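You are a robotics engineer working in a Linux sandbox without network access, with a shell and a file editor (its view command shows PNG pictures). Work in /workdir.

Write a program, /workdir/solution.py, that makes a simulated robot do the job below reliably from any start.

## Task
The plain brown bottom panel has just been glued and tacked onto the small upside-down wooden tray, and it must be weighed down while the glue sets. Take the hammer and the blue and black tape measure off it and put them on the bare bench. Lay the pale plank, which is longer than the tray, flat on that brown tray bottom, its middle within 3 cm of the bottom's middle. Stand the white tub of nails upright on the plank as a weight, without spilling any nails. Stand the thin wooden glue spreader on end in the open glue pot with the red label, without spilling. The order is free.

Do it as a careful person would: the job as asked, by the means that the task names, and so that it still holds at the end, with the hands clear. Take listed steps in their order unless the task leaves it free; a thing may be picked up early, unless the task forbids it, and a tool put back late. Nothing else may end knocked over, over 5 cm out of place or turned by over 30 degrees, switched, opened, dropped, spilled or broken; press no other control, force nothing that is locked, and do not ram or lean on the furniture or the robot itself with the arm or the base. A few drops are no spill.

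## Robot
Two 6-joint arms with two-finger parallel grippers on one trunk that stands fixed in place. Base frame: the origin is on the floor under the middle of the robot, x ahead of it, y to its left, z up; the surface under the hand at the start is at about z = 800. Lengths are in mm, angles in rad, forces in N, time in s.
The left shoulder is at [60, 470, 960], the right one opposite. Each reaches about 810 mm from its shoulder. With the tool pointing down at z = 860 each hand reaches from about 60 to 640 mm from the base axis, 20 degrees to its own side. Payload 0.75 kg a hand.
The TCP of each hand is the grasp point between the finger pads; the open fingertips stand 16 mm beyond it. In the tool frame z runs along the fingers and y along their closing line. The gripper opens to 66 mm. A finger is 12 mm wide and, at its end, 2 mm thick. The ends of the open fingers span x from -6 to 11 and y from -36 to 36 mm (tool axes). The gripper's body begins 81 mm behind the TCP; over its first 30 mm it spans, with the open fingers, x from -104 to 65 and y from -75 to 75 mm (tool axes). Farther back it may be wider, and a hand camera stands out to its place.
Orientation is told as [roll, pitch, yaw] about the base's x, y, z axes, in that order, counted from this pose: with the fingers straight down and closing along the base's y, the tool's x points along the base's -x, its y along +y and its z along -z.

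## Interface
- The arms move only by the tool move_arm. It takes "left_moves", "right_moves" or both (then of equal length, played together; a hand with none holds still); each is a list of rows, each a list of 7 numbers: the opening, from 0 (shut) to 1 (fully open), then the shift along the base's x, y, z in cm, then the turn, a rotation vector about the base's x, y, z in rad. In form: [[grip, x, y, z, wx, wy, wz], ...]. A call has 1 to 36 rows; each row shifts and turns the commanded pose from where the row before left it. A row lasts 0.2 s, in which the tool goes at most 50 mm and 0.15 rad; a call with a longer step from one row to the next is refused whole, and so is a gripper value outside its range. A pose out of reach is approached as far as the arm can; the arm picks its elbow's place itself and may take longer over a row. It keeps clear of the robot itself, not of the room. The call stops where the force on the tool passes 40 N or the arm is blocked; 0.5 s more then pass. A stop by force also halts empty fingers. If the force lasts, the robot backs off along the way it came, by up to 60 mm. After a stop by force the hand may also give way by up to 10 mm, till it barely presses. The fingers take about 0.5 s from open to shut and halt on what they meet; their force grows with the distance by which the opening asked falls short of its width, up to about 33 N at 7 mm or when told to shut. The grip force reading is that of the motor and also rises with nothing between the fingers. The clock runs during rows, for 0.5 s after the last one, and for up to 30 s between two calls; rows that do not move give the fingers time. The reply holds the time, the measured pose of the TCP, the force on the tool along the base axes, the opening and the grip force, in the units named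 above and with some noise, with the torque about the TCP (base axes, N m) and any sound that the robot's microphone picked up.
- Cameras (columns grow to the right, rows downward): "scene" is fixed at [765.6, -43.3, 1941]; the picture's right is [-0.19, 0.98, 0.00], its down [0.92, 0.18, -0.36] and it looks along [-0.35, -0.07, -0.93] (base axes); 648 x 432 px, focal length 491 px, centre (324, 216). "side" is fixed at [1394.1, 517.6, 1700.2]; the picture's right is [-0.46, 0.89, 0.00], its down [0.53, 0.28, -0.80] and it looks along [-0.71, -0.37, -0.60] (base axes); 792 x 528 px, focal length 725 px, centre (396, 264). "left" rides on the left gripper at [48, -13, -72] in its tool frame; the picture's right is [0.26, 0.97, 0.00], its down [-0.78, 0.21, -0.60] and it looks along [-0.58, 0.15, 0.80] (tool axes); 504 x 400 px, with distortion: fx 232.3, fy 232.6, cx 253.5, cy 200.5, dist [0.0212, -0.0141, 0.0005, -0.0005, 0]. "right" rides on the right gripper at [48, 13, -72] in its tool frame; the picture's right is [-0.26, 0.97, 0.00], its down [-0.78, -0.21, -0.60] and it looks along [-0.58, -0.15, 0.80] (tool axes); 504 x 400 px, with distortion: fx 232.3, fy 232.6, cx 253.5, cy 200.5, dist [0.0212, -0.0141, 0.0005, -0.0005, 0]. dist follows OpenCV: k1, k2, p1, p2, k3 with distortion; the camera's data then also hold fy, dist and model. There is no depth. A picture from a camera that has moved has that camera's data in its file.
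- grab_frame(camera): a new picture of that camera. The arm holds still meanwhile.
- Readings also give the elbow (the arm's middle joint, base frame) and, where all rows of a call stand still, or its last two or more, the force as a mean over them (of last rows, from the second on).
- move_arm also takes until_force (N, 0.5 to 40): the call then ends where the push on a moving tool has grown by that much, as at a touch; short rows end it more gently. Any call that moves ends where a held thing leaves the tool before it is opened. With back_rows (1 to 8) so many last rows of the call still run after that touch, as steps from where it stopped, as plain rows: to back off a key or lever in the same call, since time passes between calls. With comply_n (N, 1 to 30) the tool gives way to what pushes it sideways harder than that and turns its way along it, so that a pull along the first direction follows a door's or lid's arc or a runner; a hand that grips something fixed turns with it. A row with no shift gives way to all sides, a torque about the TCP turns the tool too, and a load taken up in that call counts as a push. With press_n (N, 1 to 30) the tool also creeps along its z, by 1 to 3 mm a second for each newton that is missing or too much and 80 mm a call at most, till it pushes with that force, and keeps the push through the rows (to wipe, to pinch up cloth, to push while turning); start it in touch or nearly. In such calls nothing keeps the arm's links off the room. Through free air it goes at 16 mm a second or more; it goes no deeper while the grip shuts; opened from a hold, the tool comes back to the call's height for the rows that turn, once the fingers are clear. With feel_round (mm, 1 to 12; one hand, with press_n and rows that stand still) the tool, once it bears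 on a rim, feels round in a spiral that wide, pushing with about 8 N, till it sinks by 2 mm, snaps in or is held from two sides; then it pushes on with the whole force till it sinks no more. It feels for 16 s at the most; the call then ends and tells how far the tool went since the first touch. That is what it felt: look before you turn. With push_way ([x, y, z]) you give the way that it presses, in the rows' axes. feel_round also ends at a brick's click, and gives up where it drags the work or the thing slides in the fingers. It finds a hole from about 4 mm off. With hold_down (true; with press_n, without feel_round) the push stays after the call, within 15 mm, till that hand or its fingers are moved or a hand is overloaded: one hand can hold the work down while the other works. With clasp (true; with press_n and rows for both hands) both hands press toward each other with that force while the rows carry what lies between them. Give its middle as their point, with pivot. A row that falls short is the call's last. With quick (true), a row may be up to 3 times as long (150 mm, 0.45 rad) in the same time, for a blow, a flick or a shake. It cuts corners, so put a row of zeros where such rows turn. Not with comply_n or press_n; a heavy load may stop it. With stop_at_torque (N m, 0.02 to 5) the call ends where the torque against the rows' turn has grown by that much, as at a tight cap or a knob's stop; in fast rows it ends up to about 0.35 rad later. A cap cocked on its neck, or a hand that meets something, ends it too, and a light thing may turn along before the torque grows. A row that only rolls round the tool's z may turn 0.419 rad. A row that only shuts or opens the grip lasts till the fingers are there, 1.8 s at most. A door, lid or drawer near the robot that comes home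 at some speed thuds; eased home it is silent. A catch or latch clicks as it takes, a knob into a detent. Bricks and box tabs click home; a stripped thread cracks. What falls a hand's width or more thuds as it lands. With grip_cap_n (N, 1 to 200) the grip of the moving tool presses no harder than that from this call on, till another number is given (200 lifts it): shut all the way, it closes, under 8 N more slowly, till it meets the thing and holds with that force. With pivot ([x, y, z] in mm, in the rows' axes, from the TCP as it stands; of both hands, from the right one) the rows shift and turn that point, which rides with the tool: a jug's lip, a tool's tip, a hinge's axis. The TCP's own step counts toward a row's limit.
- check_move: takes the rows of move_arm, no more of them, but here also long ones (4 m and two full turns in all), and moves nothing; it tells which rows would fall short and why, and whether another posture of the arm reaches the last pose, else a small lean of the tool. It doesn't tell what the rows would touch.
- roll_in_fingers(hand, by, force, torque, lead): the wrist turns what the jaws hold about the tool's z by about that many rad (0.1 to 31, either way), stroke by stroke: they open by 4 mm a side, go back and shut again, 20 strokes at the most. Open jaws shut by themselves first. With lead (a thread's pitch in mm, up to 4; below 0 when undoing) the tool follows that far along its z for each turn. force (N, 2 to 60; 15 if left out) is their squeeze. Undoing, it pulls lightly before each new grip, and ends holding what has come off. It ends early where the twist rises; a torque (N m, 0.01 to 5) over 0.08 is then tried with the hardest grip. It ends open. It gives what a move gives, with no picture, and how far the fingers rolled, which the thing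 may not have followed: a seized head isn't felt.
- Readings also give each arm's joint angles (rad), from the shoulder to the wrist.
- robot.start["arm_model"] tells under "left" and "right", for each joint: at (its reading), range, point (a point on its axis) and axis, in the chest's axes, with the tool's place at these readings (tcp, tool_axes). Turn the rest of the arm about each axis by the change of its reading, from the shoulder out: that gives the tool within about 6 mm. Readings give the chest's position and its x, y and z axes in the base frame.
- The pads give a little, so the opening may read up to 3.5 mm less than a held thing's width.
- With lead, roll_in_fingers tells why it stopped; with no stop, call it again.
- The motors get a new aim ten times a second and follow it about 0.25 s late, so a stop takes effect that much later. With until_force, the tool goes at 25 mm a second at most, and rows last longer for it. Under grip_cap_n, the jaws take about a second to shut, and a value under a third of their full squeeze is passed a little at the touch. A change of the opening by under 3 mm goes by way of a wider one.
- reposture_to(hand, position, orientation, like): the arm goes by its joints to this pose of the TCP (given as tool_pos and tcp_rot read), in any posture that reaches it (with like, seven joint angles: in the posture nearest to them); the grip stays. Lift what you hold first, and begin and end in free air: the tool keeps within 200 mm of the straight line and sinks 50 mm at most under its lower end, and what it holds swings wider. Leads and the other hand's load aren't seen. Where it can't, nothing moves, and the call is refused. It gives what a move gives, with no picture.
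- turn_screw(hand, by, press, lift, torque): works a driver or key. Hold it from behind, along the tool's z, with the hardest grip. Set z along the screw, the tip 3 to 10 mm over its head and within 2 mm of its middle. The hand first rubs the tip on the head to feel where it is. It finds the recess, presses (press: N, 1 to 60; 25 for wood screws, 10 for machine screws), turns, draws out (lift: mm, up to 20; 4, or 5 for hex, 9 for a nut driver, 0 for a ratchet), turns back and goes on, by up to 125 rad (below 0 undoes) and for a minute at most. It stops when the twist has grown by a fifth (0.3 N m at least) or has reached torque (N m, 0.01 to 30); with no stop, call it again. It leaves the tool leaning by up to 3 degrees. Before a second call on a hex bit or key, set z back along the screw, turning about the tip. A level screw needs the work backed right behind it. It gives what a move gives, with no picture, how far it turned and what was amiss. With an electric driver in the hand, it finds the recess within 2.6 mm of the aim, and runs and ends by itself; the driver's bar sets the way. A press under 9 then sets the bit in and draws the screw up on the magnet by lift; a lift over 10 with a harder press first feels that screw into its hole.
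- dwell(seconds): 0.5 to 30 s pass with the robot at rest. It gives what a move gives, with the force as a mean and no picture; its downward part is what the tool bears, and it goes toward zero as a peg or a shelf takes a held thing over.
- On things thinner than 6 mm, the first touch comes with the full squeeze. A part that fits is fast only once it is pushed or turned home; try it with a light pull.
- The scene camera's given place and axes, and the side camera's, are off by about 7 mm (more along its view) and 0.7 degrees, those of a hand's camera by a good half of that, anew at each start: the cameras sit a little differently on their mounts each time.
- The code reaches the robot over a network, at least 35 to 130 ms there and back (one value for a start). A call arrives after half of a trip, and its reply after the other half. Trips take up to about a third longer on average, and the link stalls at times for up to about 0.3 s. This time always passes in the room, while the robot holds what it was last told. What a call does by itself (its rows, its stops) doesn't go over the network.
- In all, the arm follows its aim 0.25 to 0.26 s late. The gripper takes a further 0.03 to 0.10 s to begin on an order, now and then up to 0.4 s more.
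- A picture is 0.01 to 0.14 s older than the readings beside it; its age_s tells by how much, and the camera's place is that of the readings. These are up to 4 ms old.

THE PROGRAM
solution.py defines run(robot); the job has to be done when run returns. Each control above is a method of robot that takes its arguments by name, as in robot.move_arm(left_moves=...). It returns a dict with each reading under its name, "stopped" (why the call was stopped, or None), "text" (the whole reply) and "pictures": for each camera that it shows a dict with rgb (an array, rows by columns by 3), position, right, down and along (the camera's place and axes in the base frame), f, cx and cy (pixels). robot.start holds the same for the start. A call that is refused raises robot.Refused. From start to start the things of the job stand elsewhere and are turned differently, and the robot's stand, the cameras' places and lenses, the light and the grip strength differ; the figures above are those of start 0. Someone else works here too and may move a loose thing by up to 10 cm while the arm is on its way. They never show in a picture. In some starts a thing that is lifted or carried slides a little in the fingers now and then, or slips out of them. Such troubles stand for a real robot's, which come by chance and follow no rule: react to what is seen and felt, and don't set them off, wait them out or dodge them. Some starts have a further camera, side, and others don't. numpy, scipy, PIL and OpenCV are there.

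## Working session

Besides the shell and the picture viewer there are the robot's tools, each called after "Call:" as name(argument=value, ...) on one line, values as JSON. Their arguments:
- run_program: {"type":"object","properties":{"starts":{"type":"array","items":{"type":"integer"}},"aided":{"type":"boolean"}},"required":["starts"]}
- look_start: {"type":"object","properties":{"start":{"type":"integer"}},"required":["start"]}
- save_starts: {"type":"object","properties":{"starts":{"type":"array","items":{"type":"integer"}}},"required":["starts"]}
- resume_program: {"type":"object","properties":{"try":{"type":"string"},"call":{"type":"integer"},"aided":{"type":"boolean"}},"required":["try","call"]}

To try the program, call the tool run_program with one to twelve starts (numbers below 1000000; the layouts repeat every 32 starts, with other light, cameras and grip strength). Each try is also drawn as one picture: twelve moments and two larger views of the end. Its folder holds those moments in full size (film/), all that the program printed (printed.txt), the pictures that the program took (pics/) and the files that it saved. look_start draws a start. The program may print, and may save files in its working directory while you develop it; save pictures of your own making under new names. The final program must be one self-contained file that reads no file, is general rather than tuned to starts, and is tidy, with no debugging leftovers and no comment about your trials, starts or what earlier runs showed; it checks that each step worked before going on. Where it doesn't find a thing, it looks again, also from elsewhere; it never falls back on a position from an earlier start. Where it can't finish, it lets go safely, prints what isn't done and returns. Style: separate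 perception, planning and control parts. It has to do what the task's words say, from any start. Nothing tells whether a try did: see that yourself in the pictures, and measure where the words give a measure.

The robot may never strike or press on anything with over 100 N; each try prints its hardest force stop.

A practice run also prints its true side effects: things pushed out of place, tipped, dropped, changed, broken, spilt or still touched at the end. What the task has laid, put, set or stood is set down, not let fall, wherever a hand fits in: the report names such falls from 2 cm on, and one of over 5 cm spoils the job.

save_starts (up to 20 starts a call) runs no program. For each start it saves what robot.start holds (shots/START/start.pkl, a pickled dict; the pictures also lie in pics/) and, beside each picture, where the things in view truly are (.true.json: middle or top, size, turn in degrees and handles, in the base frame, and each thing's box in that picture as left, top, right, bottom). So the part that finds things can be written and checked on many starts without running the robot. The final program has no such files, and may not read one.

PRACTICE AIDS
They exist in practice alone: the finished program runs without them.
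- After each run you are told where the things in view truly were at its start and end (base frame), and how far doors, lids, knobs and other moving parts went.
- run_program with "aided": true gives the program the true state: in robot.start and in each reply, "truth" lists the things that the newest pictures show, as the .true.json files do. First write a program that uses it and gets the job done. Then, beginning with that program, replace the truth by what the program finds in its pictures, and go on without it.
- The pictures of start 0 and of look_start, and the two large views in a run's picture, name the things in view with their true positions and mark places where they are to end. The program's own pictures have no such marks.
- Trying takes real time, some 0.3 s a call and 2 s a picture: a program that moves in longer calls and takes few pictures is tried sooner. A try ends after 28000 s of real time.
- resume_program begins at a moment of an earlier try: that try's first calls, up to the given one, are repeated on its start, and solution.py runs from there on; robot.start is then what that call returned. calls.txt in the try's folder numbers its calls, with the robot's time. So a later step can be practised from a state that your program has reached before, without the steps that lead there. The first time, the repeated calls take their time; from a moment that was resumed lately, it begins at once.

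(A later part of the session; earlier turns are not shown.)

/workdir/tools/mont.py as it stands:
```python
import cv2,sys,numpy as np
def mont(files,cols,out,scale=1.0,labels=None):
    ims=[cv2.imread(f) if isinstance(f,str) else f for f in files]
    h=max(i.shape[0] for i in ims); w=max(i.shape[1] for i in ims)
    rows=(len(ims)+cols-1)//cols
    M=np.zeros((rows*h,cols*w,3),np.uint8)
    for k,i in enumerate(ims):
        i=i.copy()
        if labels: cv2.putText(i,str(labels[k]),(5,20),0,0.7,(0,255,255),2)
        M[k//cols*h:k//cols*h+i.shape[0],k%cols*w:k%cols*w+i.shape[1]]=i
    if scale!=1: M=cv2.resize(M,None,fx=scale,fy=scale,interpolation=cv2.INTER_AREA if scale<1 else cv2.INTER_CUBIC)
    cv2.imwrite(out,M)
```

View /workdir/view/scene0.png

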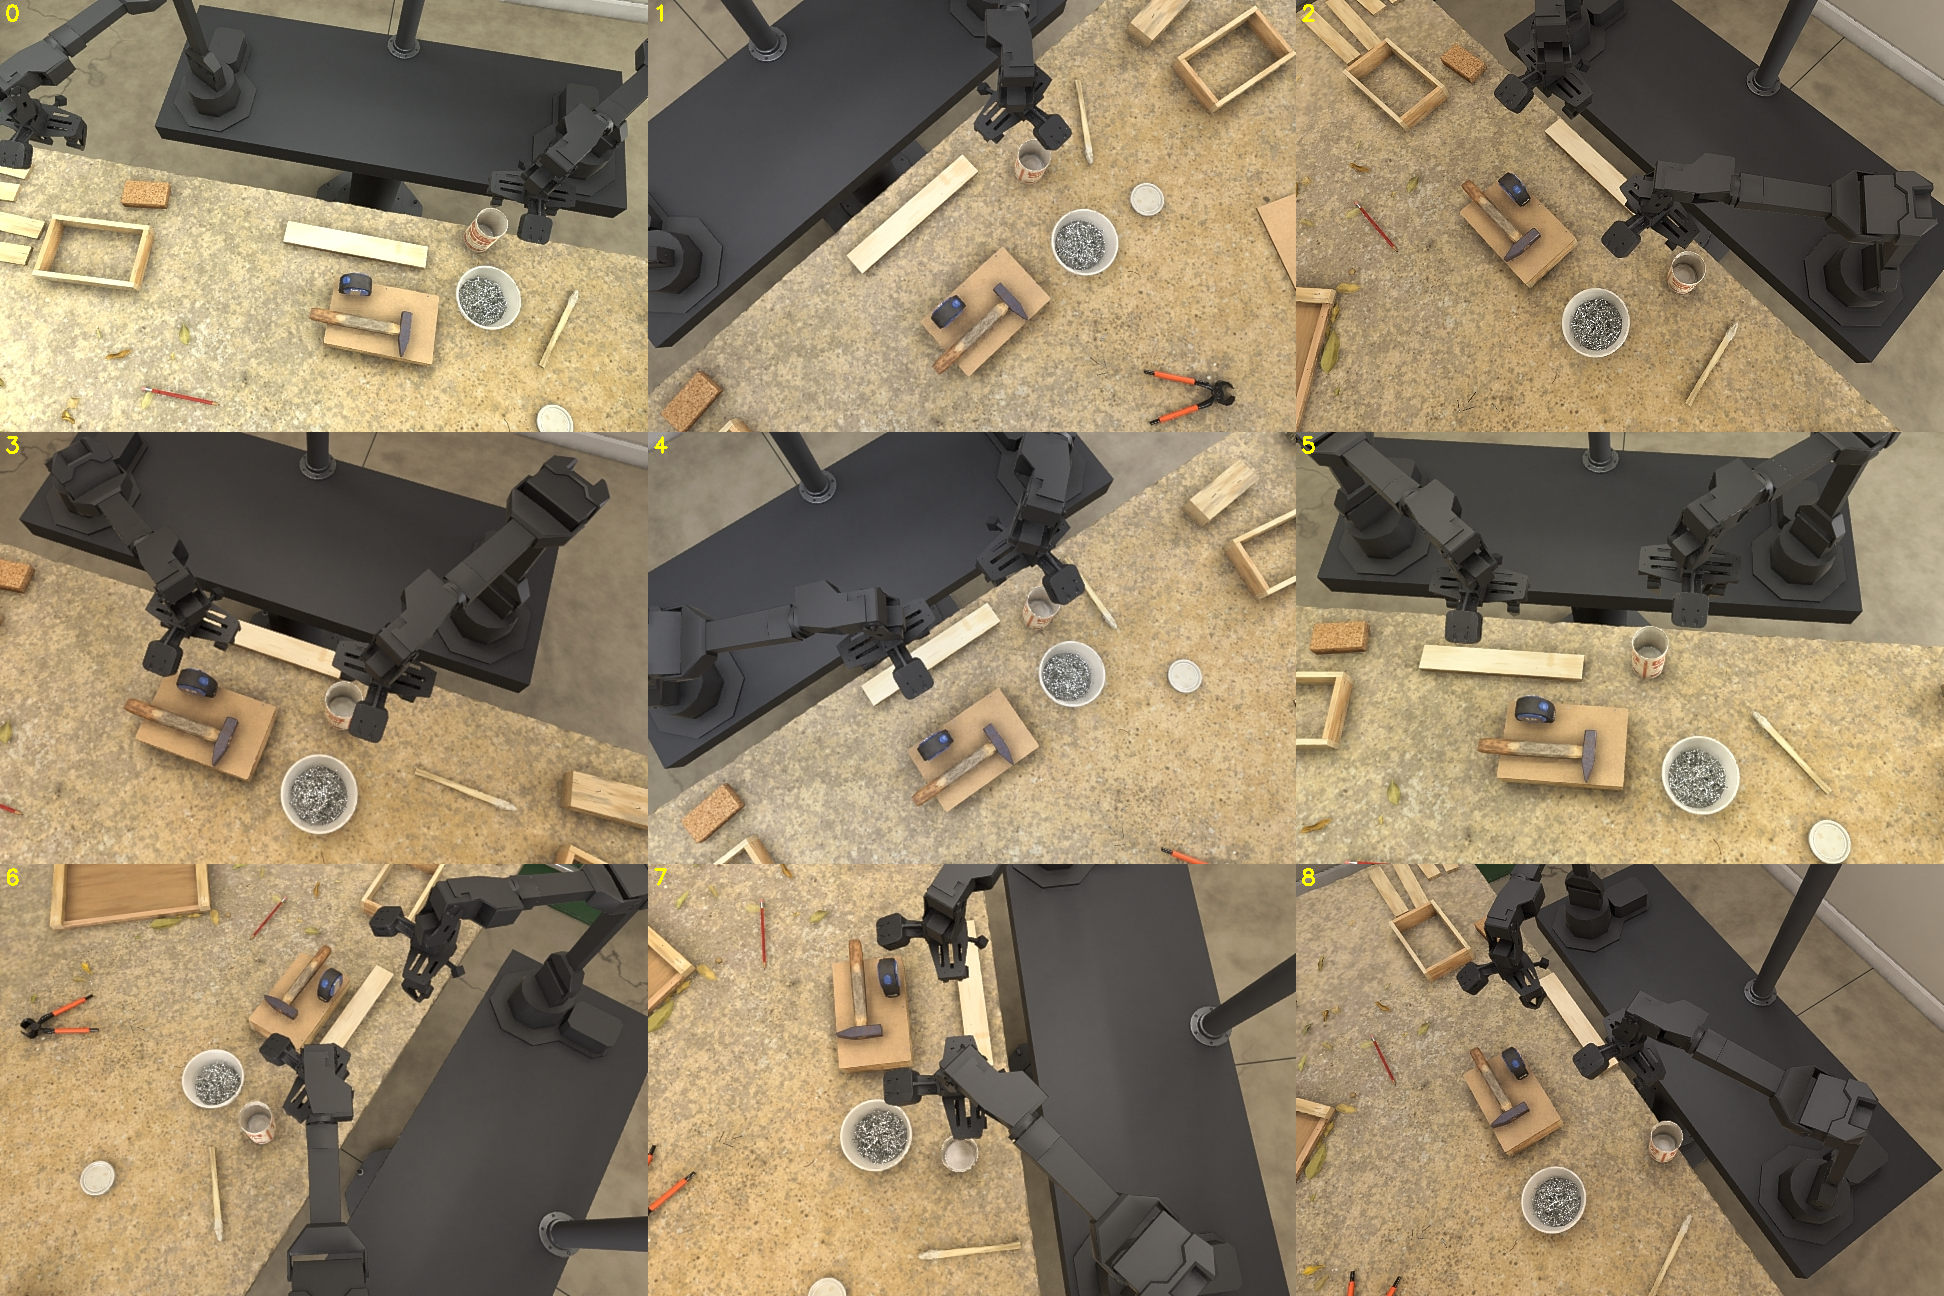

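View /workdir/view/scene1.png

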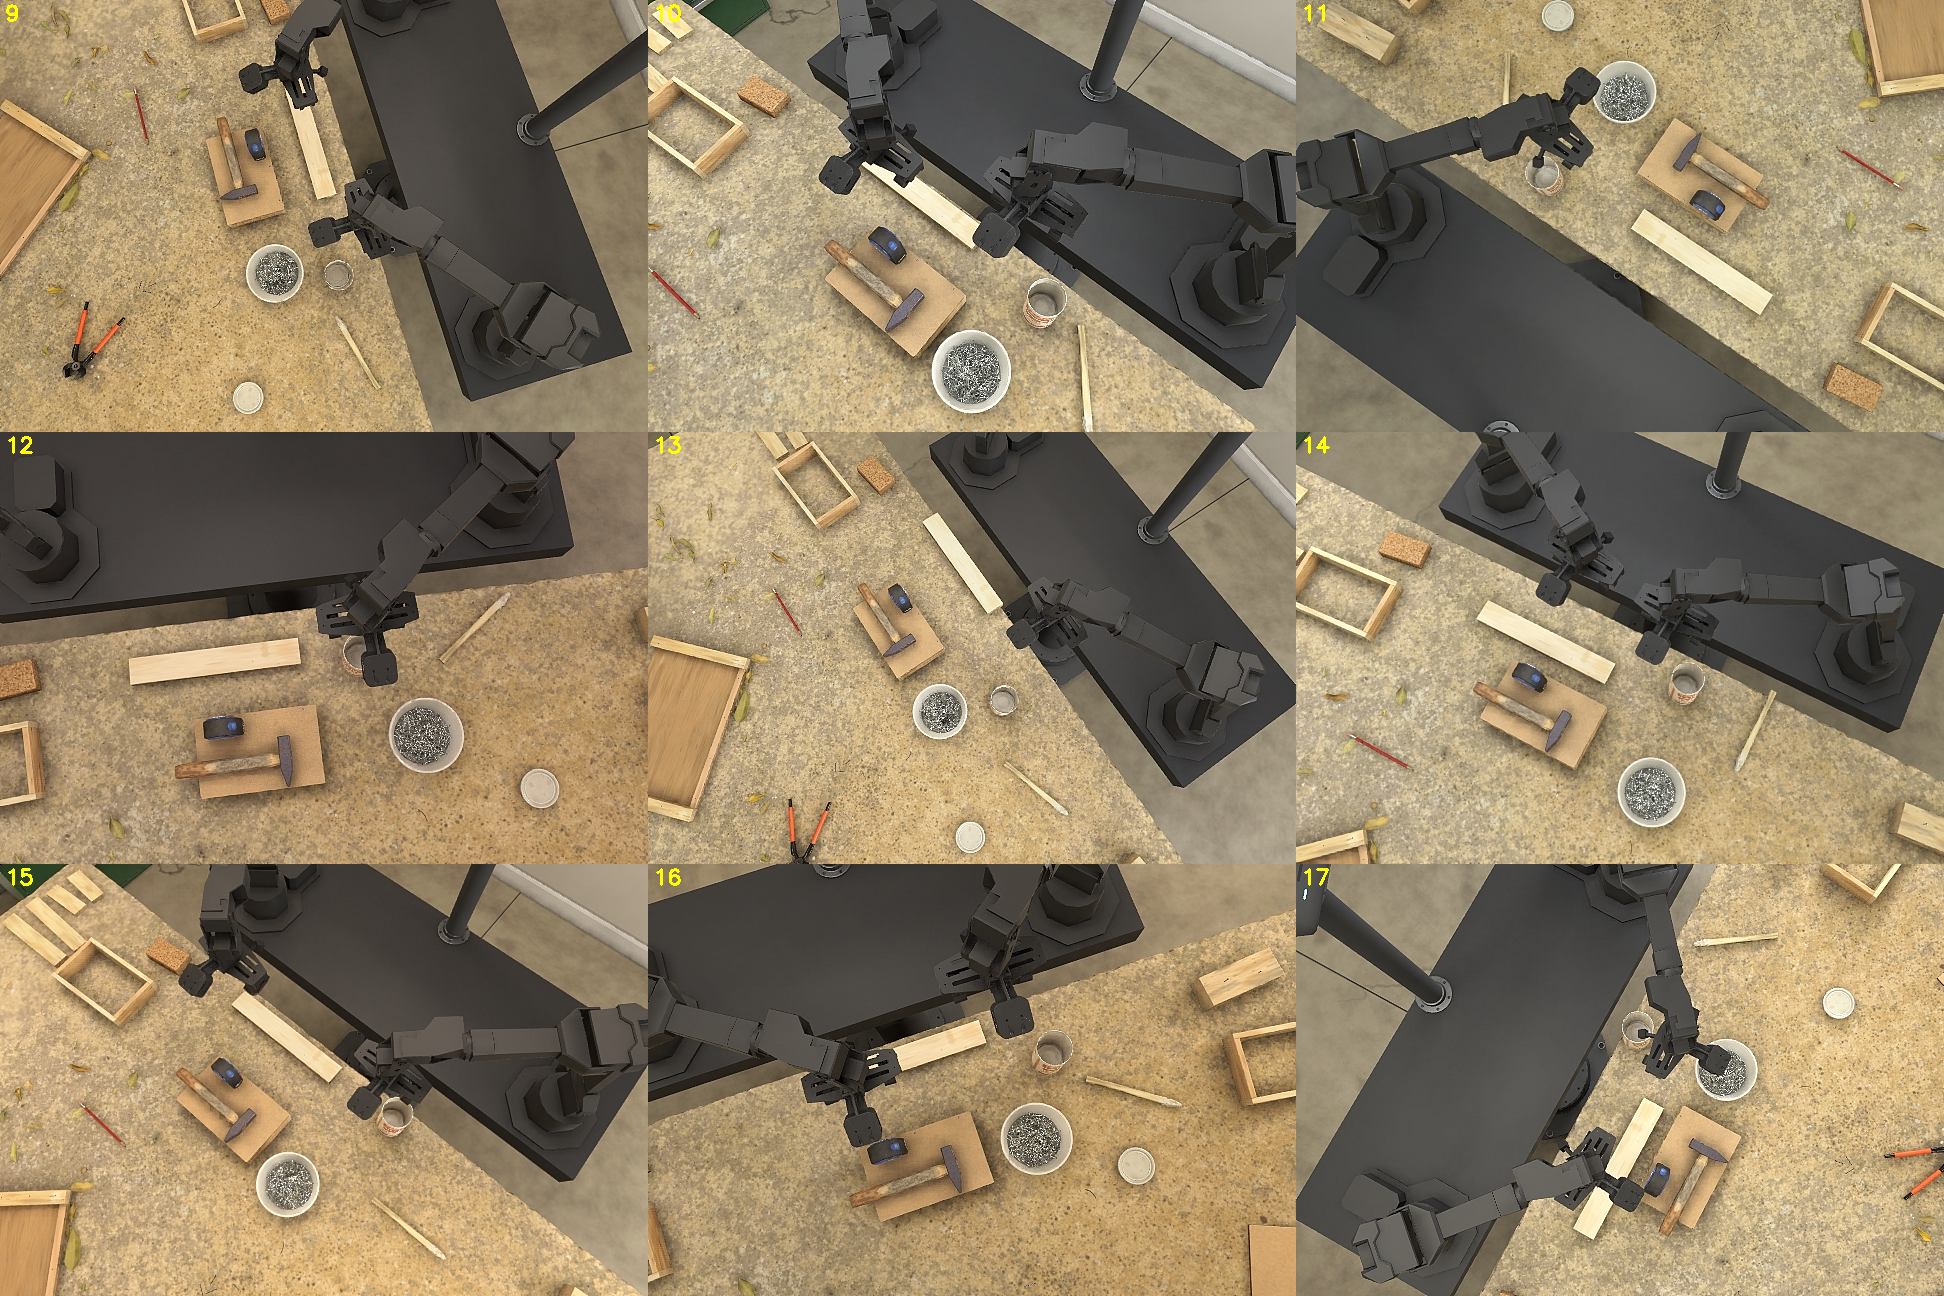

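```bash
cd /workdir; cat > tools/summ2.py <<'E'
import json,pickle,numpy as np,glob
for s in range(40):
    d=pickle.load(open(f'shots/{s}/start.pkl','rb'))
    th={}
    for f in sorted(glob.glob(f'shots/{s}/pics/*.true.json')):
        for t in json.load(open(f))['things']:
            if 'centre' in t: th[t['name']]=t
            elif t['name']!='glue pot': th[t['name']]=dict(t,centre=t['top'])
    print(s,len(d['pictures']),' '.join(f"{n.split()[-1][:4]}({th[n]['centre'][0]:.0f},{th[n]['centre'][1]:.0f},{th[n]['yaw']:.0f})" if n in th else '-' for n in ['concrete bench','tray bottom','hammer','tape measure','plank','nail tub','glue pot','glue spreader']), {tuple(th[n]['size']) for n in ['plank'] if n in th})
E
python3 tools/summ2.py
python3 -c "
import sys; sys.path.insert(0,'tools')
from mont import *
r=[2,5,12,22]
mont([f'shots/{s}/pics/000_side.png' for s in r],2,f'view/side.png',1.2,list(r))
r=[0,2,3,5,6,10]
mont([f'shots/{s}/pics/000_{c}.png' for s in r for c in ('right','left')],4,f'view/hand.png',1.0,[s for s in r for c in 'rl'])
"
```

```text
0 4 benc(980,60,90) bott(560,52,90) hamm(585,4,90) meas(504,-19,-85) plan(389,-35,90) tub(466,278,-29) pot(313,256,158) spre(492,459,-22) {(343.0, 54.0, 20.0)}
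1 4 benc(930,10,90) bott(585,-40,90) hamm(610,-88,90) meas(535,-100,90) plan(319,-13,90) tub(622,215,72) pot(418,250,18) spre(420,425,144) {(343.0, 54.0, 20.0)}
2 4 benc(930,10,90) bott(510,-145,90) hamm(535,-193,90) meas(460,-205,90) plan(267,-132,90) tub(531,139,142) pot(322,202,63) spre(407,374,10) {(343.0, 54.0, 20.0)}
3 4 benc(930,60,90) bott(474,10,90) hamm(499,-38,90) meas(414,-32,96) plan(264,73,90) tub(527,264,78) pot(357,253,-34) spre(423,532,-91) {(343.0, 54.0, 20.0)}
4 4 benc(930,60,90) bott(510,-38,90) hamm(535,-86,90) meas(460,-98,90) plan(284,3,90) tub(500,229,114) pot(344,255,27) spre(371,393,178) {(343.0, 54.0, 20.0)}
5 4 benc(930,110,90) bott(510,-6,90) hamm(536,-54,90) meas(460,-66,90) plan(342,-161,90) tub(552,254,-152) pot(319,146,-89) spre(484,439,43) {(343.0, 54.0, 20.0)}
6 4 benc(980,60,90) bott(560,-161,90) hamm(585,-209,90) meas(510,-221,90) plan(433,-201,90) tub(611,125,60) pot(455,156,88) spre(458,330,-46) {(343.0, 54.0, 20.0)}
7 4 benc(930,60,90) bott(510,-116,90) hamm(536,-164,90) meas(461,-176,90) plan(292,-146,90) tub(520,147,-39) pot(357,206,-75) spre(361,395,180) {(343.0, 54.0, 20.0)}
8 4 benc(930,10,90) bott(510,-97,90) hamm(535,-145,90) meas(460,-157,90) plan(259,-214,90) tub(542,174,71) pot(264,205,153) spre(390,415,28) {(343.0, 54.0, 20.0)}
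9 4 benc(980,60,90) bott(560,-93,90) hamm(585,-141,90) meas(510,-153,90) plan(371,-154,90) tub(551,174,75) pot(402,223,-159) spre(407,419,105) {(343.0, 54.0, 20.0)}
10 4 benc(930,10,90) bott(462,-40,90) hamm(488,-88,90) meas(412,-100,90) plan(271,-151,90) tub(488,174,-11) pot(311,205,-142) spre(365,349,-142) {(343.0, 54.0, 20.0)}
11 4 benc(930,60,90) bott(510,-36,90) hamm(535,-84,90) meas(457,-85,-91) plan(354,-146,90) tub(571,208,164) pot(313,242,-54) spre(421,441,33) {(343.0, 54.0, 20.0)}
12 4 benc(930,60,90) bott(510,-84,90) hamm(535,-132,90) meas(460,-144,90) plan(321,-157,90) tub(520,237,178) pot(353,132,132) spre(315,382,-53) {(343.0, 54.0, 20.0)}
13 4 benc(980,10,90) bott(560,-162,90) hamm(585,-210,90) meas(510,-222,90) plan(301,-237,90) tub(588,92,97) pot(436,164,-44) spre(491,399,-73) {(343.0, 54.0, 20.0)}
14 4 benc(930,10,90) bott(510,-111,90) hamm(535,-159,90) meas(460,-171,90) plan(358,-197,90) tub(553,176,172) pot(312,139,71) spre(321,323,179) {(343.0, 54.0, 20.0)}
15 4 benc(980,60,90) bott(560,-116,90) hamm(585,-164,90) meas(510,-176,90) plan(330,-156,90) tub(609,106,-152) pot(335,197,-116) spre(506,379,-89) {(343.0, 54.0, 20.0)}
16 4 benc(930,10,90) bott(510,-7,90) hamm(536,-55,90) meas(460,-67,90) plan(278,21,90) tub(531,219,164) pot(380,304,-156) spre(506,453,-125) {(343.0, 54.0, 20.0)}
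17 4 benc(930,60,90) bott(510,-68,90) hamm(535,-116,90) meas(460,-128,90) plan(374,-147,90) tub(483,169,-70) pot(261,148,-2) spre(359,474,35) {(343.0, 54.0, 20.0)}
18 4 benc(930,60,90) bott(510,-94,90) hamm(536,-142,90) meas(461,-154,90) plan(325,-76,90) tub(560,186,-99) pot(349,197,-171) spre(339,458,171) {(343.0, 54.0, 20.0)}
19 4 benc(930,10,90) bott(510,-213,90) hamm(535,-261,90) meas(456,-259,86) plan(376,-154,90) tub(544,43,71) pot(285,26,-124) spre(496,282,92) {(343.0, 54.0, 20.0)}
20 4 benc(930,60,90) bott(510,-66,90) hamm(536,-114,90) meas(451,-133,93) plan(286,-109,90) tub(575,198,-168) pot(269,226,113) spre(301,348,158) {(343.0, 54.0, 20.0)}
21 4 benc(930,60,90) bott(510,-20,90) hamm(535,-68,90) meas(460,-80,90) plan(274,-79,90) tub(489,216,-152) pot(284,224,-38) spre(454,455,141) {(343.0, 54.0, 20.0)}
22 4 benc(930,10,90) bott(457,-40,90) hamm(482,-88,90) meas(407,-100,90) plan(278,-117,90) tub(490,179,-91) pot(349,152,-146) spre(432,430,162) {(343.0, 54.0, 20.0)}
23 4 benc(980,10,90) bott(560,-88,90) hamm(585,-136,90) meas(510,-148,90) plan(383,-229,90) tub(592,247,-28) pot(334,204,160) spre(419,347,82) {(343.0, 54.0, 20.0)}
24 4 benc(930,60,90) bott(473,10,90) hamm(498,-38,90) meas(412,-53,88) plan(270,50,90) tub(515,303,83) pot(371,226,-138) spre(278,494,96) {(343.0, 54.0, 20.0)}
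25 4 benc(930,60,90) bott(510,-141,90) hamm(535,-189,90) meas(457,-196,88) plan(375,-152,90) tub(535,97,-174) pot(308,191,-48) spre(417,150,-97) {(343.0, 54.0, 20.0)}
26 4 benc(980,60,90) bott(560,-47,90) hamm(585,-95,90) meas(510,-107,90) plan(405,-178,90) tub(605,185,-105) pot(405,328,-18) spre(412,475,-137) {(343.0, 54.0, 20.0)}
27 4 benc(930,110,90) bott(510,-88,90) hamm(535,-136,90) meas(460,-148,90) plan(279,-66,90) tub(519,228,84) pot(386,192,0) spre(336,322,-142) {(343.0, 54.0, 20.0)}
28 4 benc(980,60,90) bott(560,-133,90) hamm(585,-181,90) meas(510,-193,90) plan(365,-271,90) tub(590,152,129) pot(362,91,-72) spre(365,373,-150) {(343.0, 54.0, 20.0)}
29 4 benc(930,60,90) bott(510,-31,90) hamm(535,-79,90) meas(452,-87,99) plan(332,60,90) tub(512,190,-93) pot(387,330,-118) spre(398,519,-38) {(343.0, 54.0, 20.0)}
30 4 benc(930,110,90) bott(510,-105,90) hamm(535,-153,90) meas(456,-153,83) plan(381,-149,90) tub(535,104,97) pot(453,268,68) spre(361,408,14) {(343.0, 54.0, 20.0)}
31 4 benc(930,110,90) bott(441,60,90) hamm(466,12,90) meas(391,0,90) plan(310,-15,90) tub(425,288,-12) pot(276,359,-124) spre(433,452,-142) {(343.0, 54.0, 20.0)}
32 4 benc(980,60,90) bott(560,52,90) hamm(585,4,90) meas(504,-19,-85) plan(389,-35,90) tub(466,278,-29) pot(313,256,158) spre(492,459,-22) {(343.0, 54.0, 20.0)}
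33 4 benc(930,10,90) bott(585,-40,90) hamm(611,-88,90) meas(535,-100,90) plan(319,-13,90) tub(622,215,73) pot(418,250,18) spre(420,425,144) {(343.0, 54.0, 20.0)}
34 4 benc(930,10,90) bott(510,-145,90) hamm(535,-193,90) meas(460,-205,90) plan(267,-132,90) tub(531,139,142) pot(322,202,63) spre(407,374,10) {(343.0, 54.0, 20.0)}
35 4 benc(930,60,90) bott(474,10,90) hamm(499,-38,90) meas(414,-32,96) plan(264,73,90) tub(527,264,78) pot(357,253,-34) spre(423,532,-91) {(343.0, 54.0, 20.0)}
36 4 benc(930,60,90) bott(510,-38,90) hamm(536,-86,90) meas(460,-98,90) plan(284,3,90) tub(500,229,114) pot(344,255,27) spre(371,393,178) {(343.0, 54.0, 20.0)}
37 4 benc(930,110,90) bott(510,-6,90) hamm(535,-54,90) meas(460,-66,90) plan(342,-161,90) tub(552,254,-152) pot(319,146,-89) spre(484,438,43) {(343.0, 54.0, 20.0)}
38 4 benc(980,60,90) bott(560,-161,90) hamm(585,-209,90) meas(510,-221,90) plan(433,-201,90) tub(611,125,60) pot(455,156,88) spre(458,330,-46) {(343.0, 54.0, 20.0)}
39 4 benc(930,60,90) bott(510,-116,90) hamm(535,-164,90) meas(460,-176,90) plan(292,-146,90) tub(520,147,-39) pot(357,206,-75) spre(361,395,180) {(343.0, 54.0, 20.0)}
```

View /workdir/view/side.png

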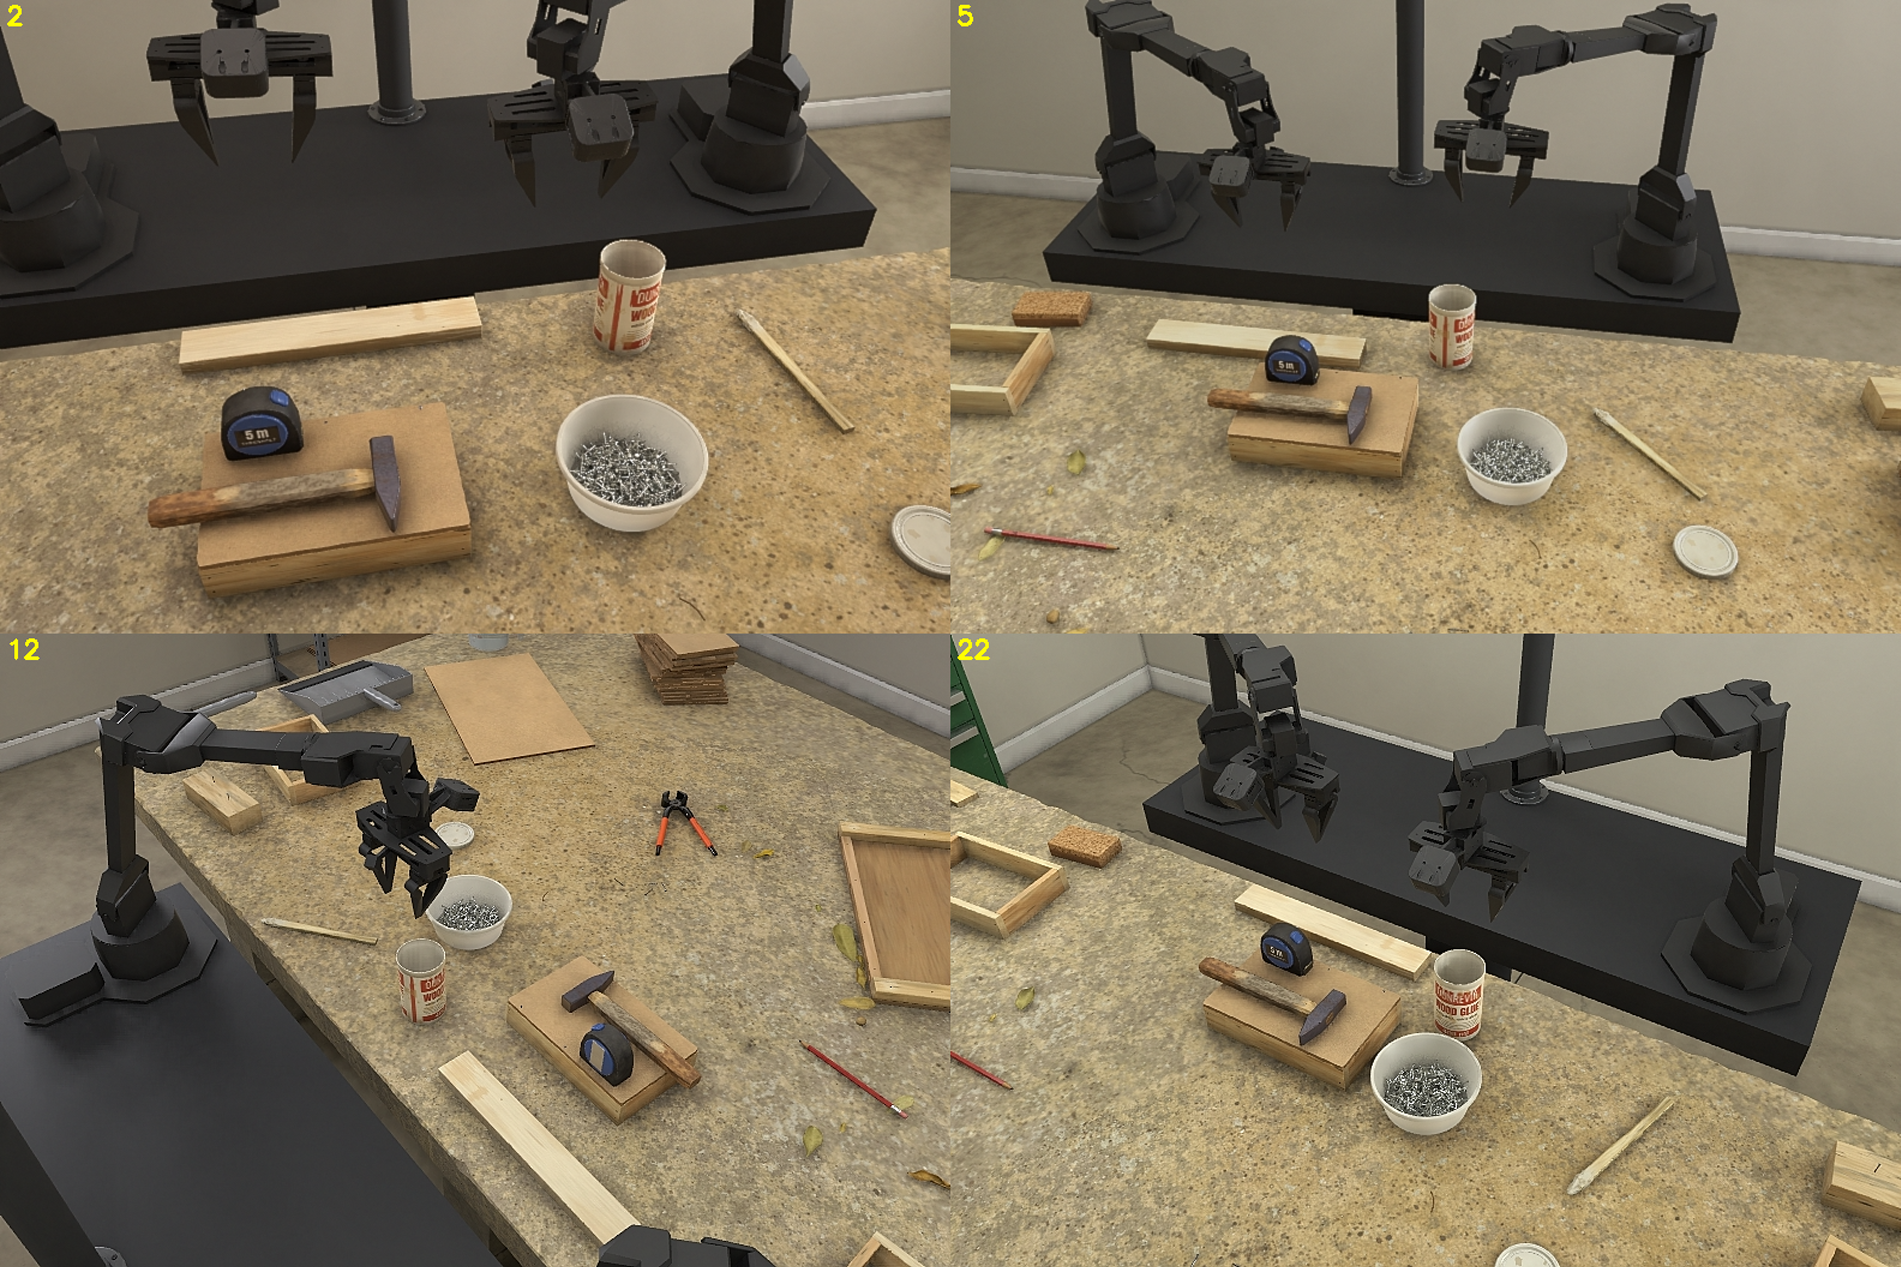

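View /workdir/view/hand.png

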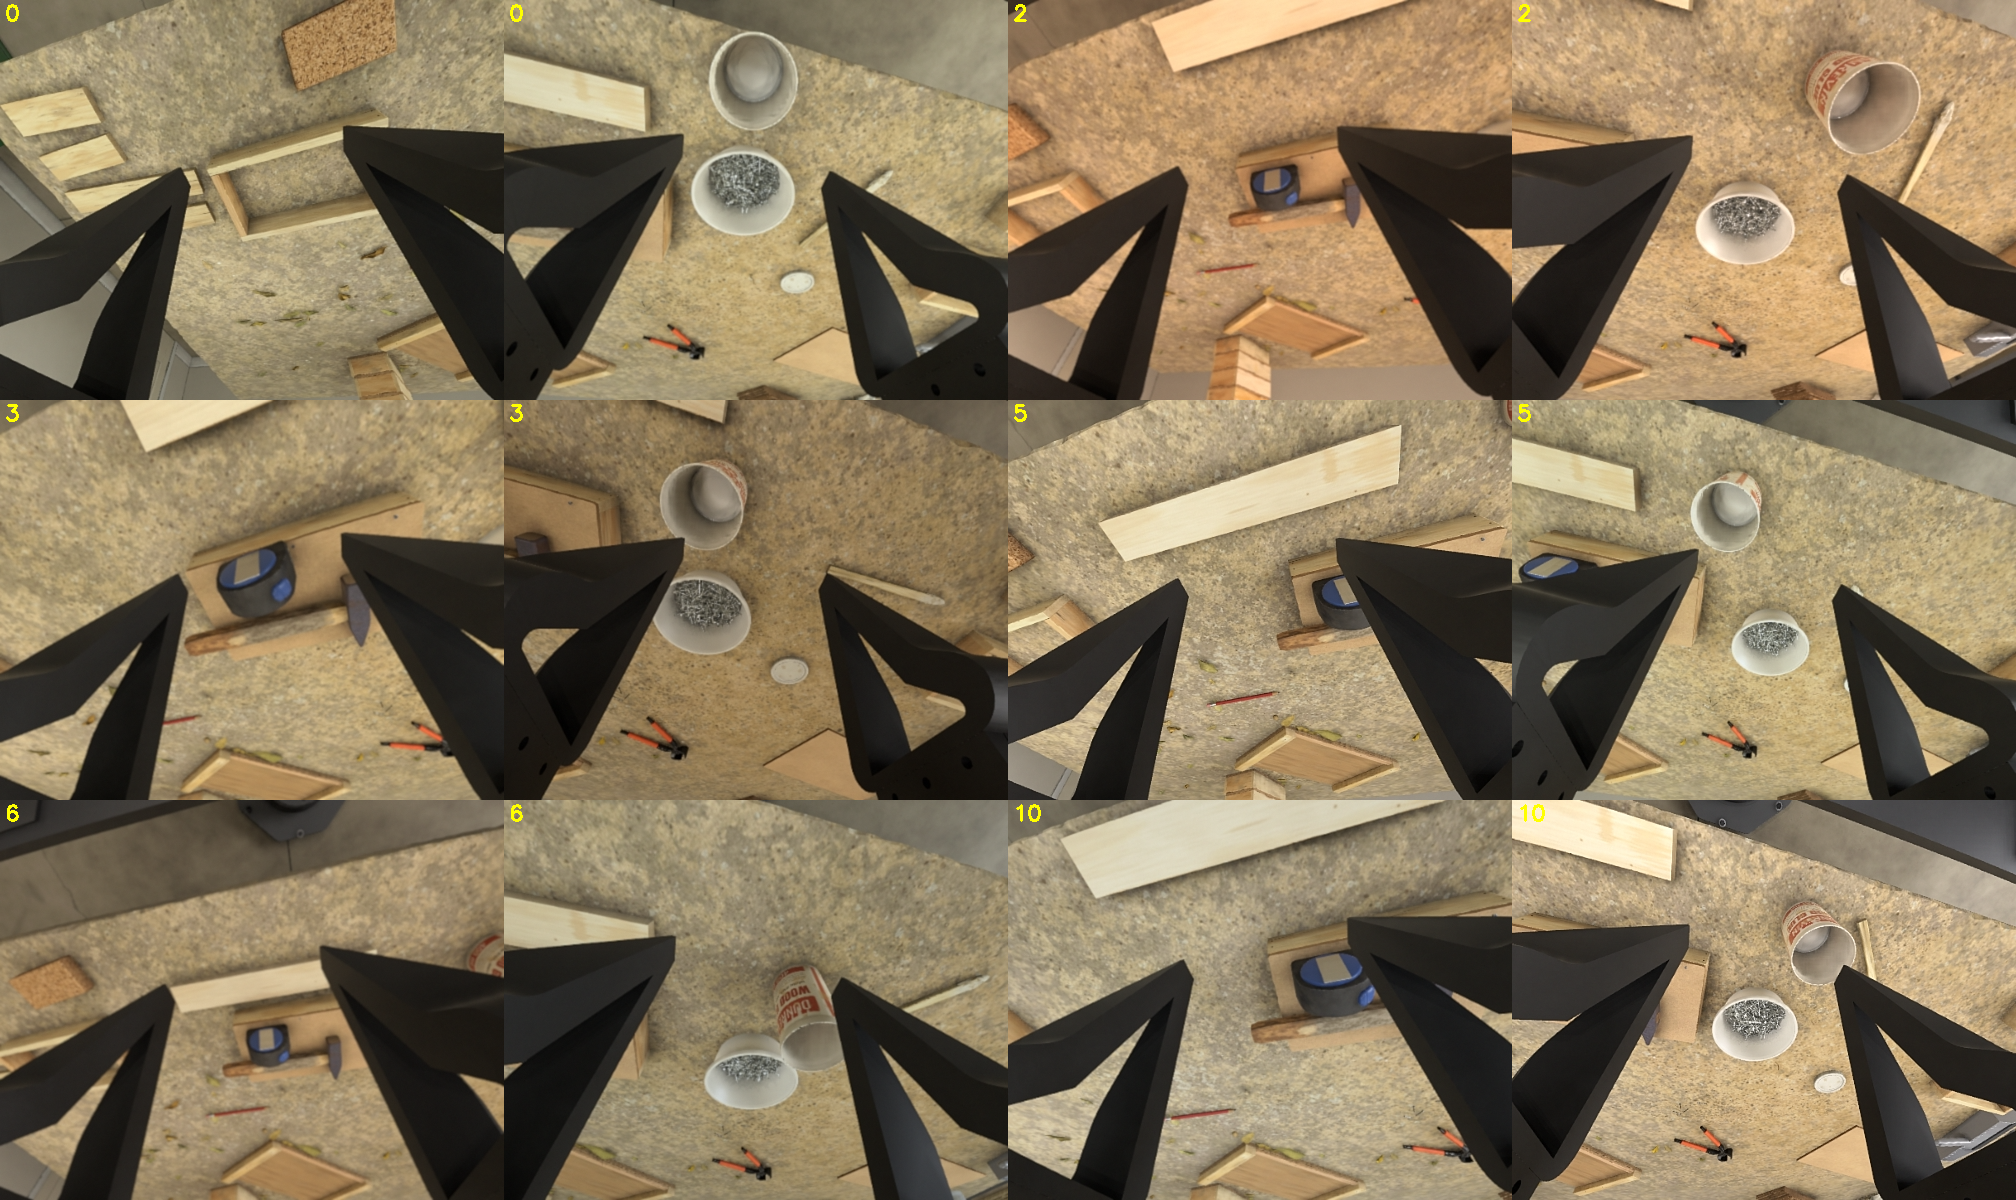

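```bash
cd /workdir; cat > solution.py <<'E'
import numpy as np, time, pickle, os
from scipy.spatial.transform import Rotation as Rot
R0=np.diag([-1.,1,-1])
def pose(r,h):
    return np.array(r[h+'_tool_pos']), Rot.from_euler('xyz',r[h+'_tcp_rot']).as_matrix()@R0
def run(robot):
    print(os.getcwd(), [a for a in dir(robot) if not a.startswith('_')])
    log=[robot.start]
    last=robot.start
    def go(targets,grip=1):
        nonlocal last
        d={}
        for h,(p,yaw) in targets.items():
            p0,R=pose(last,h)
            Rt=Rot.from_euler('z',yaw).as_matrix()@R0
            d[h]=(np.array(p)-p0,Rot.from_matrix(Rt@R.T).as_rotvec())
        n=int(max(max(np.linalg.norm(a)/35,np.linalg.norm(b)/0.12) for a,b in d.values()))+1
        t=time.time()
        last=robot.move_arm(**{h+'_moves':[[grip,*(a/n/10),*(b/n)]]*n for h,(a,b) in d.items()})
        print('move',n,round(time.time()-t,2),type(last),type(last.get('pictures')),list(last.get('pictures',{})),targets)
        print(last['text'] if len(log)<2 else {k:v for k,v in last.items() if any(k.startswith(h) for h in targets) and 'elbow' not in k})
        log.append(last)
    def grab(c):
        t=time.time()
        r=robot.grab_frame(camera=c)
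        print('grab',round(time.time()-t,2),list(r), list(r['pictures']), r['time_s'])
        log.append(r)
    go({'left':((330,470,1120),0),'right':((330,-470,1120),0)})
    go({'left':((130,770,1120),1.2),'right':((130,-770,1120),-1.2)})
    grab('scene')
    r=robot.check_move(right_moves=[[1,30,30,0,0,0,1.2],[1,50,50,0,0,0,0]])
    print(r)
    go({'right':((330,-470,1120),0)})
    go({'right':((450,-150,1050),0)})
    grab('right')
    go({'right':((450,-150,980),1.57)})
    grab('right')
    go({'right':((350,-150,900),1.57)},0)
    grab('right')
    r=robot.dwell(seconds=1); print(r['text'])
    pickle.dump([dict(l) for l in log],open('probe1.pkl','wb'))
E
```

```text
(no output)
```

Call:
run_program(starts=[2], aided=true)

```text
start 2: the program crashed; ended at 6 s after 3 calls; force stops 0; side effects: none; picture: runs/003_start2/film.png
truly, at the start (base frame, mm): tape measure middle [460.0, -205.0, 885.0], turned 90.0 degrees; concrete bench top [930.0, 10.0, 800.0], turned 90.0 degrees; hammer middle [535.0, -193.0, 863.0], turned 90.0 degrees; plank middle [267.0, -132.0, 810.0], turned 90.0 degrees; tray bottom middle [510.0, -145.0, 849.0], turned 90.0 degrees; nail tub middle [531.0, 139.0, 827.0], turned 142.0 degrees; glue spreader middle [407.0, 374.0, 805.0], turned 10.0 degrees; glue pot top [322.0, 202.0, 804.0], turned 63.0 degrees; glue pot middle [322.0, 202.0, 858.0], turned 63.0 degrees; tray frame middle [510.0, -145.0, 823.0], turned 90.0 degrees; twig middle [672.0, 156.0, 801.0], turned 29.0 degrees
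truly, at the end (base frame, mm): tape measure middle [460.0, -205.0, 885.0], turned 90.0 degrees; concrete bench top [930.0, 10.0, 800.0], turned 90.0 degrees; hammer middle [535.0, -193.0, 863.0], turned 90.0 degrees; plank middle [267.0, -132.0, 810.0], turned 90.0 degrees; tray bottom middle [510.0, -145.0, 849.0], turned 90.0 degrees; nail tub middle [531.0, 139.0, 827.0], turned 142.0 degrees; glue spreader middle [407.0, 374.0, 805.0], turned 10.0 degrees; glue pot top [322.0, 202.0, 804.0], turned 63.0 degrees; sanding block middle [310.0, -620.0, 815.0], turned 98.0 degrees; short slat middle [300.0, -1000.0, 806.0], turned 86.0 degrees
/workdir/runs/003_start2 ['Refused', 'start']
move 11 2.02 <class 'dict'> <class 'dict'> [] {'left': ((330, 470, 1120), 0), 'right': ((330, -470, 1120), 0)}
time_s: 2.8
left_tool_pos: [332.9, 469.2, 1117.4]
left_tcp_rot: [-0.012, 0.021, 0.0]
left_contact_force: [4.9, -0.4, -7.2]
left_torque: [0.1, -0.41, 0.04]
left_opening: 65.9
left_grasp_force: 0.1
left_joint angles: [-0.005, -0.257, 0.0, 1.655, 0.012, 1.766, -0.003]
left_elbow: [38.8, 470.9, 1265.2]
right_tool_pos: [331.8, -470.1, 1117.8]
right_tcp_rot: [0.012, 0.015, 0.002]
right_contact_force: [1.5, -0.2, -7.4]
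right_torque: [-0.08, -0.38, -0.05]
right_opening: 66.1
right_grasp_force: 0.0
right_joint angles: [-0.009, -0.262, 0.0, 1.658, 0.012, 1.763, -0.009]
right_elbow: [38.8, -471.1, 1264.9]
left joints allow a turn about the tool's z of: [2.967, -2.967]
right joints allow a turn about the tool's z of: [2.967, -2.967]
chest position: [0.1, 0.0, 959.8]
chest axes: [[1.0, 0.0, 0.0], [0.0, 1.0, 0.0], [0.0, 0.0, 1.0]]
move 11 1.93 <class 'dict'> <class 'dict'> [] {'left': ((130, 770, 1120), 1.2), 'right': ((130, -770, 1120), -1.2)}
{'left_tool_pos': [127.1, 766.7, 1126.8], 'left_tcp_rot': [-0.008, -0.025, 1.192], 'left_contact_force': [-1.6, -10.3, -7.7], 'left_torque': [-0.46, 0.04, -0.01], 'left_opening': 65.9, 'left_grasp_force': 0.1, 'left_joint angles': [-1.356, -0.176, 0.0, 1.543, 0.012, 1.754, -0.162], 'right_tool_pos': [127.4, -765.9, 1125.6], 'right_tcp_rot': [0.005, -0.014, -1.196], 'right_contact_force': [-1.8, 9.9, -7.0], 'right_torque': [0.37, 0.11, 0.04], 'right_opening': 66.1, 'right_grasp_force': 0.0, 'right_joint angles': [-1.351, -0.173, 0.0, 1.545, 0.007, 1.758, -0.155], "left joints allow a turn about the tool's z of": [2.793, -3.142], "right joints allow a turn about the tool's z of": [3.142, -2.793]}
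Traceback (most recent call last):
  File "solution.py", line 30, in run
    grab('scene')
    ~~~~^^^^^^^^^
  File "solution.py", line 26, in grab
    print('grab',round(time.time()-t,2),list(r), list(r['pictures']), r['time_s'])
                                                                      ~^^^^^^^^^^
KeyError: 'time_s'
```

```bash
cd /workdir; sed -i "s/, r\['time_s'\])/, r.get('text'))/" solution.py; ls runs/003_start2 runs/003_start2/*/; cat runs/003_start2/calls.txt | cut -c1-200
```

```text
runs/003_start2:
calls.txt
film
film.png
pics
printed.txt
solution.py

runs/003_start2/film/:
00_0s.png
01_0s.png
02_6s.png
03_6s.png
04_6s.png
05_6s.png
06_6s.png
07_6s.png
08_6s.png
09_6s.png
10_6s.png
11_6s.png

runs/003_start2/pics/:
000_left.json
000_left.png
000_right.json
000_right.png
000_scene.json
000_scene.png
000_side.json
000_side.png
004_scene.json
004_scene.png
1 2.8 s move_arm
2 5.6 s move_arm
3 5.6 s grab_frame
```

Call:
run_program(starts=[2], aided=true)

```text
start 2: the program ran to its end; ended at 18 s after 12 calls; force stops 0; side effects: none; picture: runs/004_start2/film.png
truly, at the start (base frame, mm): tape measure middle [460.0, -205.0, 885.0], turned 90.0 degrees; concrete bench top [930.0, 10.0, 800.0], turned 90.0 degrees; hammer middle [535.0, -193.0, 863.0], turned 90.0 degrees; plank middle [267.0, -132.0, 810.0], turned 90.0 degrees; tray bottom middle [510.0, -145.0, 849.0], turned 90.0 degrees; nail tub middle [531.0, 139.0, 827.0], turned 142.0 degrees; glue spreader middle [407.0, 374.0, 805.0], turned 10.0 degrees; glue pot top [322.0, 202.0, 804.0], turned 63.0 degrees; glue pot middle [322.0, 202.0, 858.0], turned 63.0 degrees; tray frame middle [510.0, -145.0, 823.0], turned 90.0 degrees; twig middle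 [672.0, 156.0, 801.0], turned 29.0 degrees
truly, at the end (base frame, mm): tape measure middle [460.0, -205.0, 885.0], turned 90.0 degrees; concrete bench top [930.0, 10.0, 800.0], turned 90.0 degrees; hammer middle [535.0, -193.0, 863.0], turned 90.0 degrees; plank middle [267.0, -132.0, 810.0], turned 90.0 degrees; tray bottom middle [510.0, -145.0, 849.0], turned 90.0 degrees; nail tub middle [531.0, 139.0, 827.0], turned 142.0 degrees; glue spreader middle [407.0, 374.0, 805.0], turned 10.0 degrees; glue pot top [322.0, 202.0, 804.0], turned 63.0 degrees; tray frame middle [510.0, -145.0, 823.0], turned 90.0 degrees; glue pot middle [322.0, 202.0, 858.0], turned 63.0 degrees; dry leaf middle [618.0, -430.0, 805.0], turned 26.0 degrees
2], 'right_opening': 66.1, 'right_grasp_force': 0.0, 'right_joint angles': [-0.026, -0.29, 0.0, 1.676, 0.0, 1.754, -0.012], "right joints allow a turn about the tool's z of": [2.967, -2.967]}
move 11 3.73 <class 'dict'> <class 'dict'> [] {'right': ((450, -150, 1050), 0)}
{'right_tool_pos': [453.7, -151.6, 1049.6], 'right_tcp_rot': [-0.007, 0.002, 0.003], 'right_contact_force': [-17.1, -15.4, -9.7], 'right_torque': [0.28, -0.11, 0.06], 'right_opening': 66.1, 'right_grasp_force': 0.0, 'right_joint angles': [0.681, 0.592, 0.0, 0.731, -0.003, 1.826, 0.675], "right joints allow a turn about the tool's z of": [2.269, -3.665]}
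grab 1.27 ['stopped', 'text', 'taken', 'truth', 'pictures'] ['right'] taken
move 14 3.12 <class 'dict'> <class 'dict'> [] {'right': ((450, -150, 980), 1.57)}
{'right_tool_pos': [449.4, -148.4, 960.3], 'right_tcp_rot': [0.042, 0.018, 1.562], 'right_contact_force': [20.3, 16.3, 2.8], 'right_torque': [-0.29, 0.19, -0.04], 'right_opening': 66.1, 'right_grasp_force': 0.0, 'right_joint angles': [0.686, 0.579, 0.0, 1.052, 0.012, 1.553, -0.878], "right joints allow a turn about the tool's z of": [3.84, -2.094]}
grab 1.0 ['stopped', 'text', 'taken', 'truth', 'pictures'] ['right'] taken
move 4 1.3 <class 'dict'> <class 'dict'> [] {'right': ((350, -150, 900), 1.57)}
{'right_tool_pos': [350.5, -152.0, 907.4], 'right_tcp_rot': [-0.003, 0.0, 1.585], 'right_contact_force': [11.5, 12.1, -2.4], 'right_torque': [-0.12, 0.26, -0.01], 'right_opening': 0.1, 'right_grasp_force': 25.8, 'right_joint angles': [0.833, 0.332, 0.0, 1.641, -0.003, 1.168, -0.752], "right joints allow a turn about the tool's z of": [3.665, -2.269]}
grab 0.95 ['stopped', 'text', 'taken', 'truth', 'pictures'] ['right'] taken
time_s: 17.8
left_tool_pos: [126.5, 769.1, 1128.1]
left_tcp_rot: [-0.009, -0.03, 1.197]
left_contact_force: [-0.4, -6.6, -2.5]
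left_mean force: [-1.14, -6.04, -2.55]
left_torque: [-0.19, 0.06, -0.05]
left_opening: 65.9
left_grasp_force: 0.0
left_joint angles: [-1.36, -0.171, 0.0, 1.534, 0.012, 1.752, -0.162]
left_elbow: [61.4, 479.4, 1265.2]
right_tool_pos: [349.6, -152.8, 907.5]
right_tcp_rot: [-0.005, -0.001, 1.585]
right_contact_force: [11.5, 12.4, -1.5]
right_mean force: [12.21, 12.2, -1.39]
right_torque: [-0.2, 0.3, 0.0]
right_opening: 0.1
right_grasp_force: 25.4
right_joint angles: [0.833, 0.328, 0.0, 1.646, -0.003, 1.164, -0.75]
right_elbow: [163.8, -358.4, 1224.3]
chest position: [0.1, 0.0, 959.8]
chest axes: [[1.0, 0.0, 0.0], [0.0, 1.0, 0.0], [0.0, 0.0, 1.0]]
```

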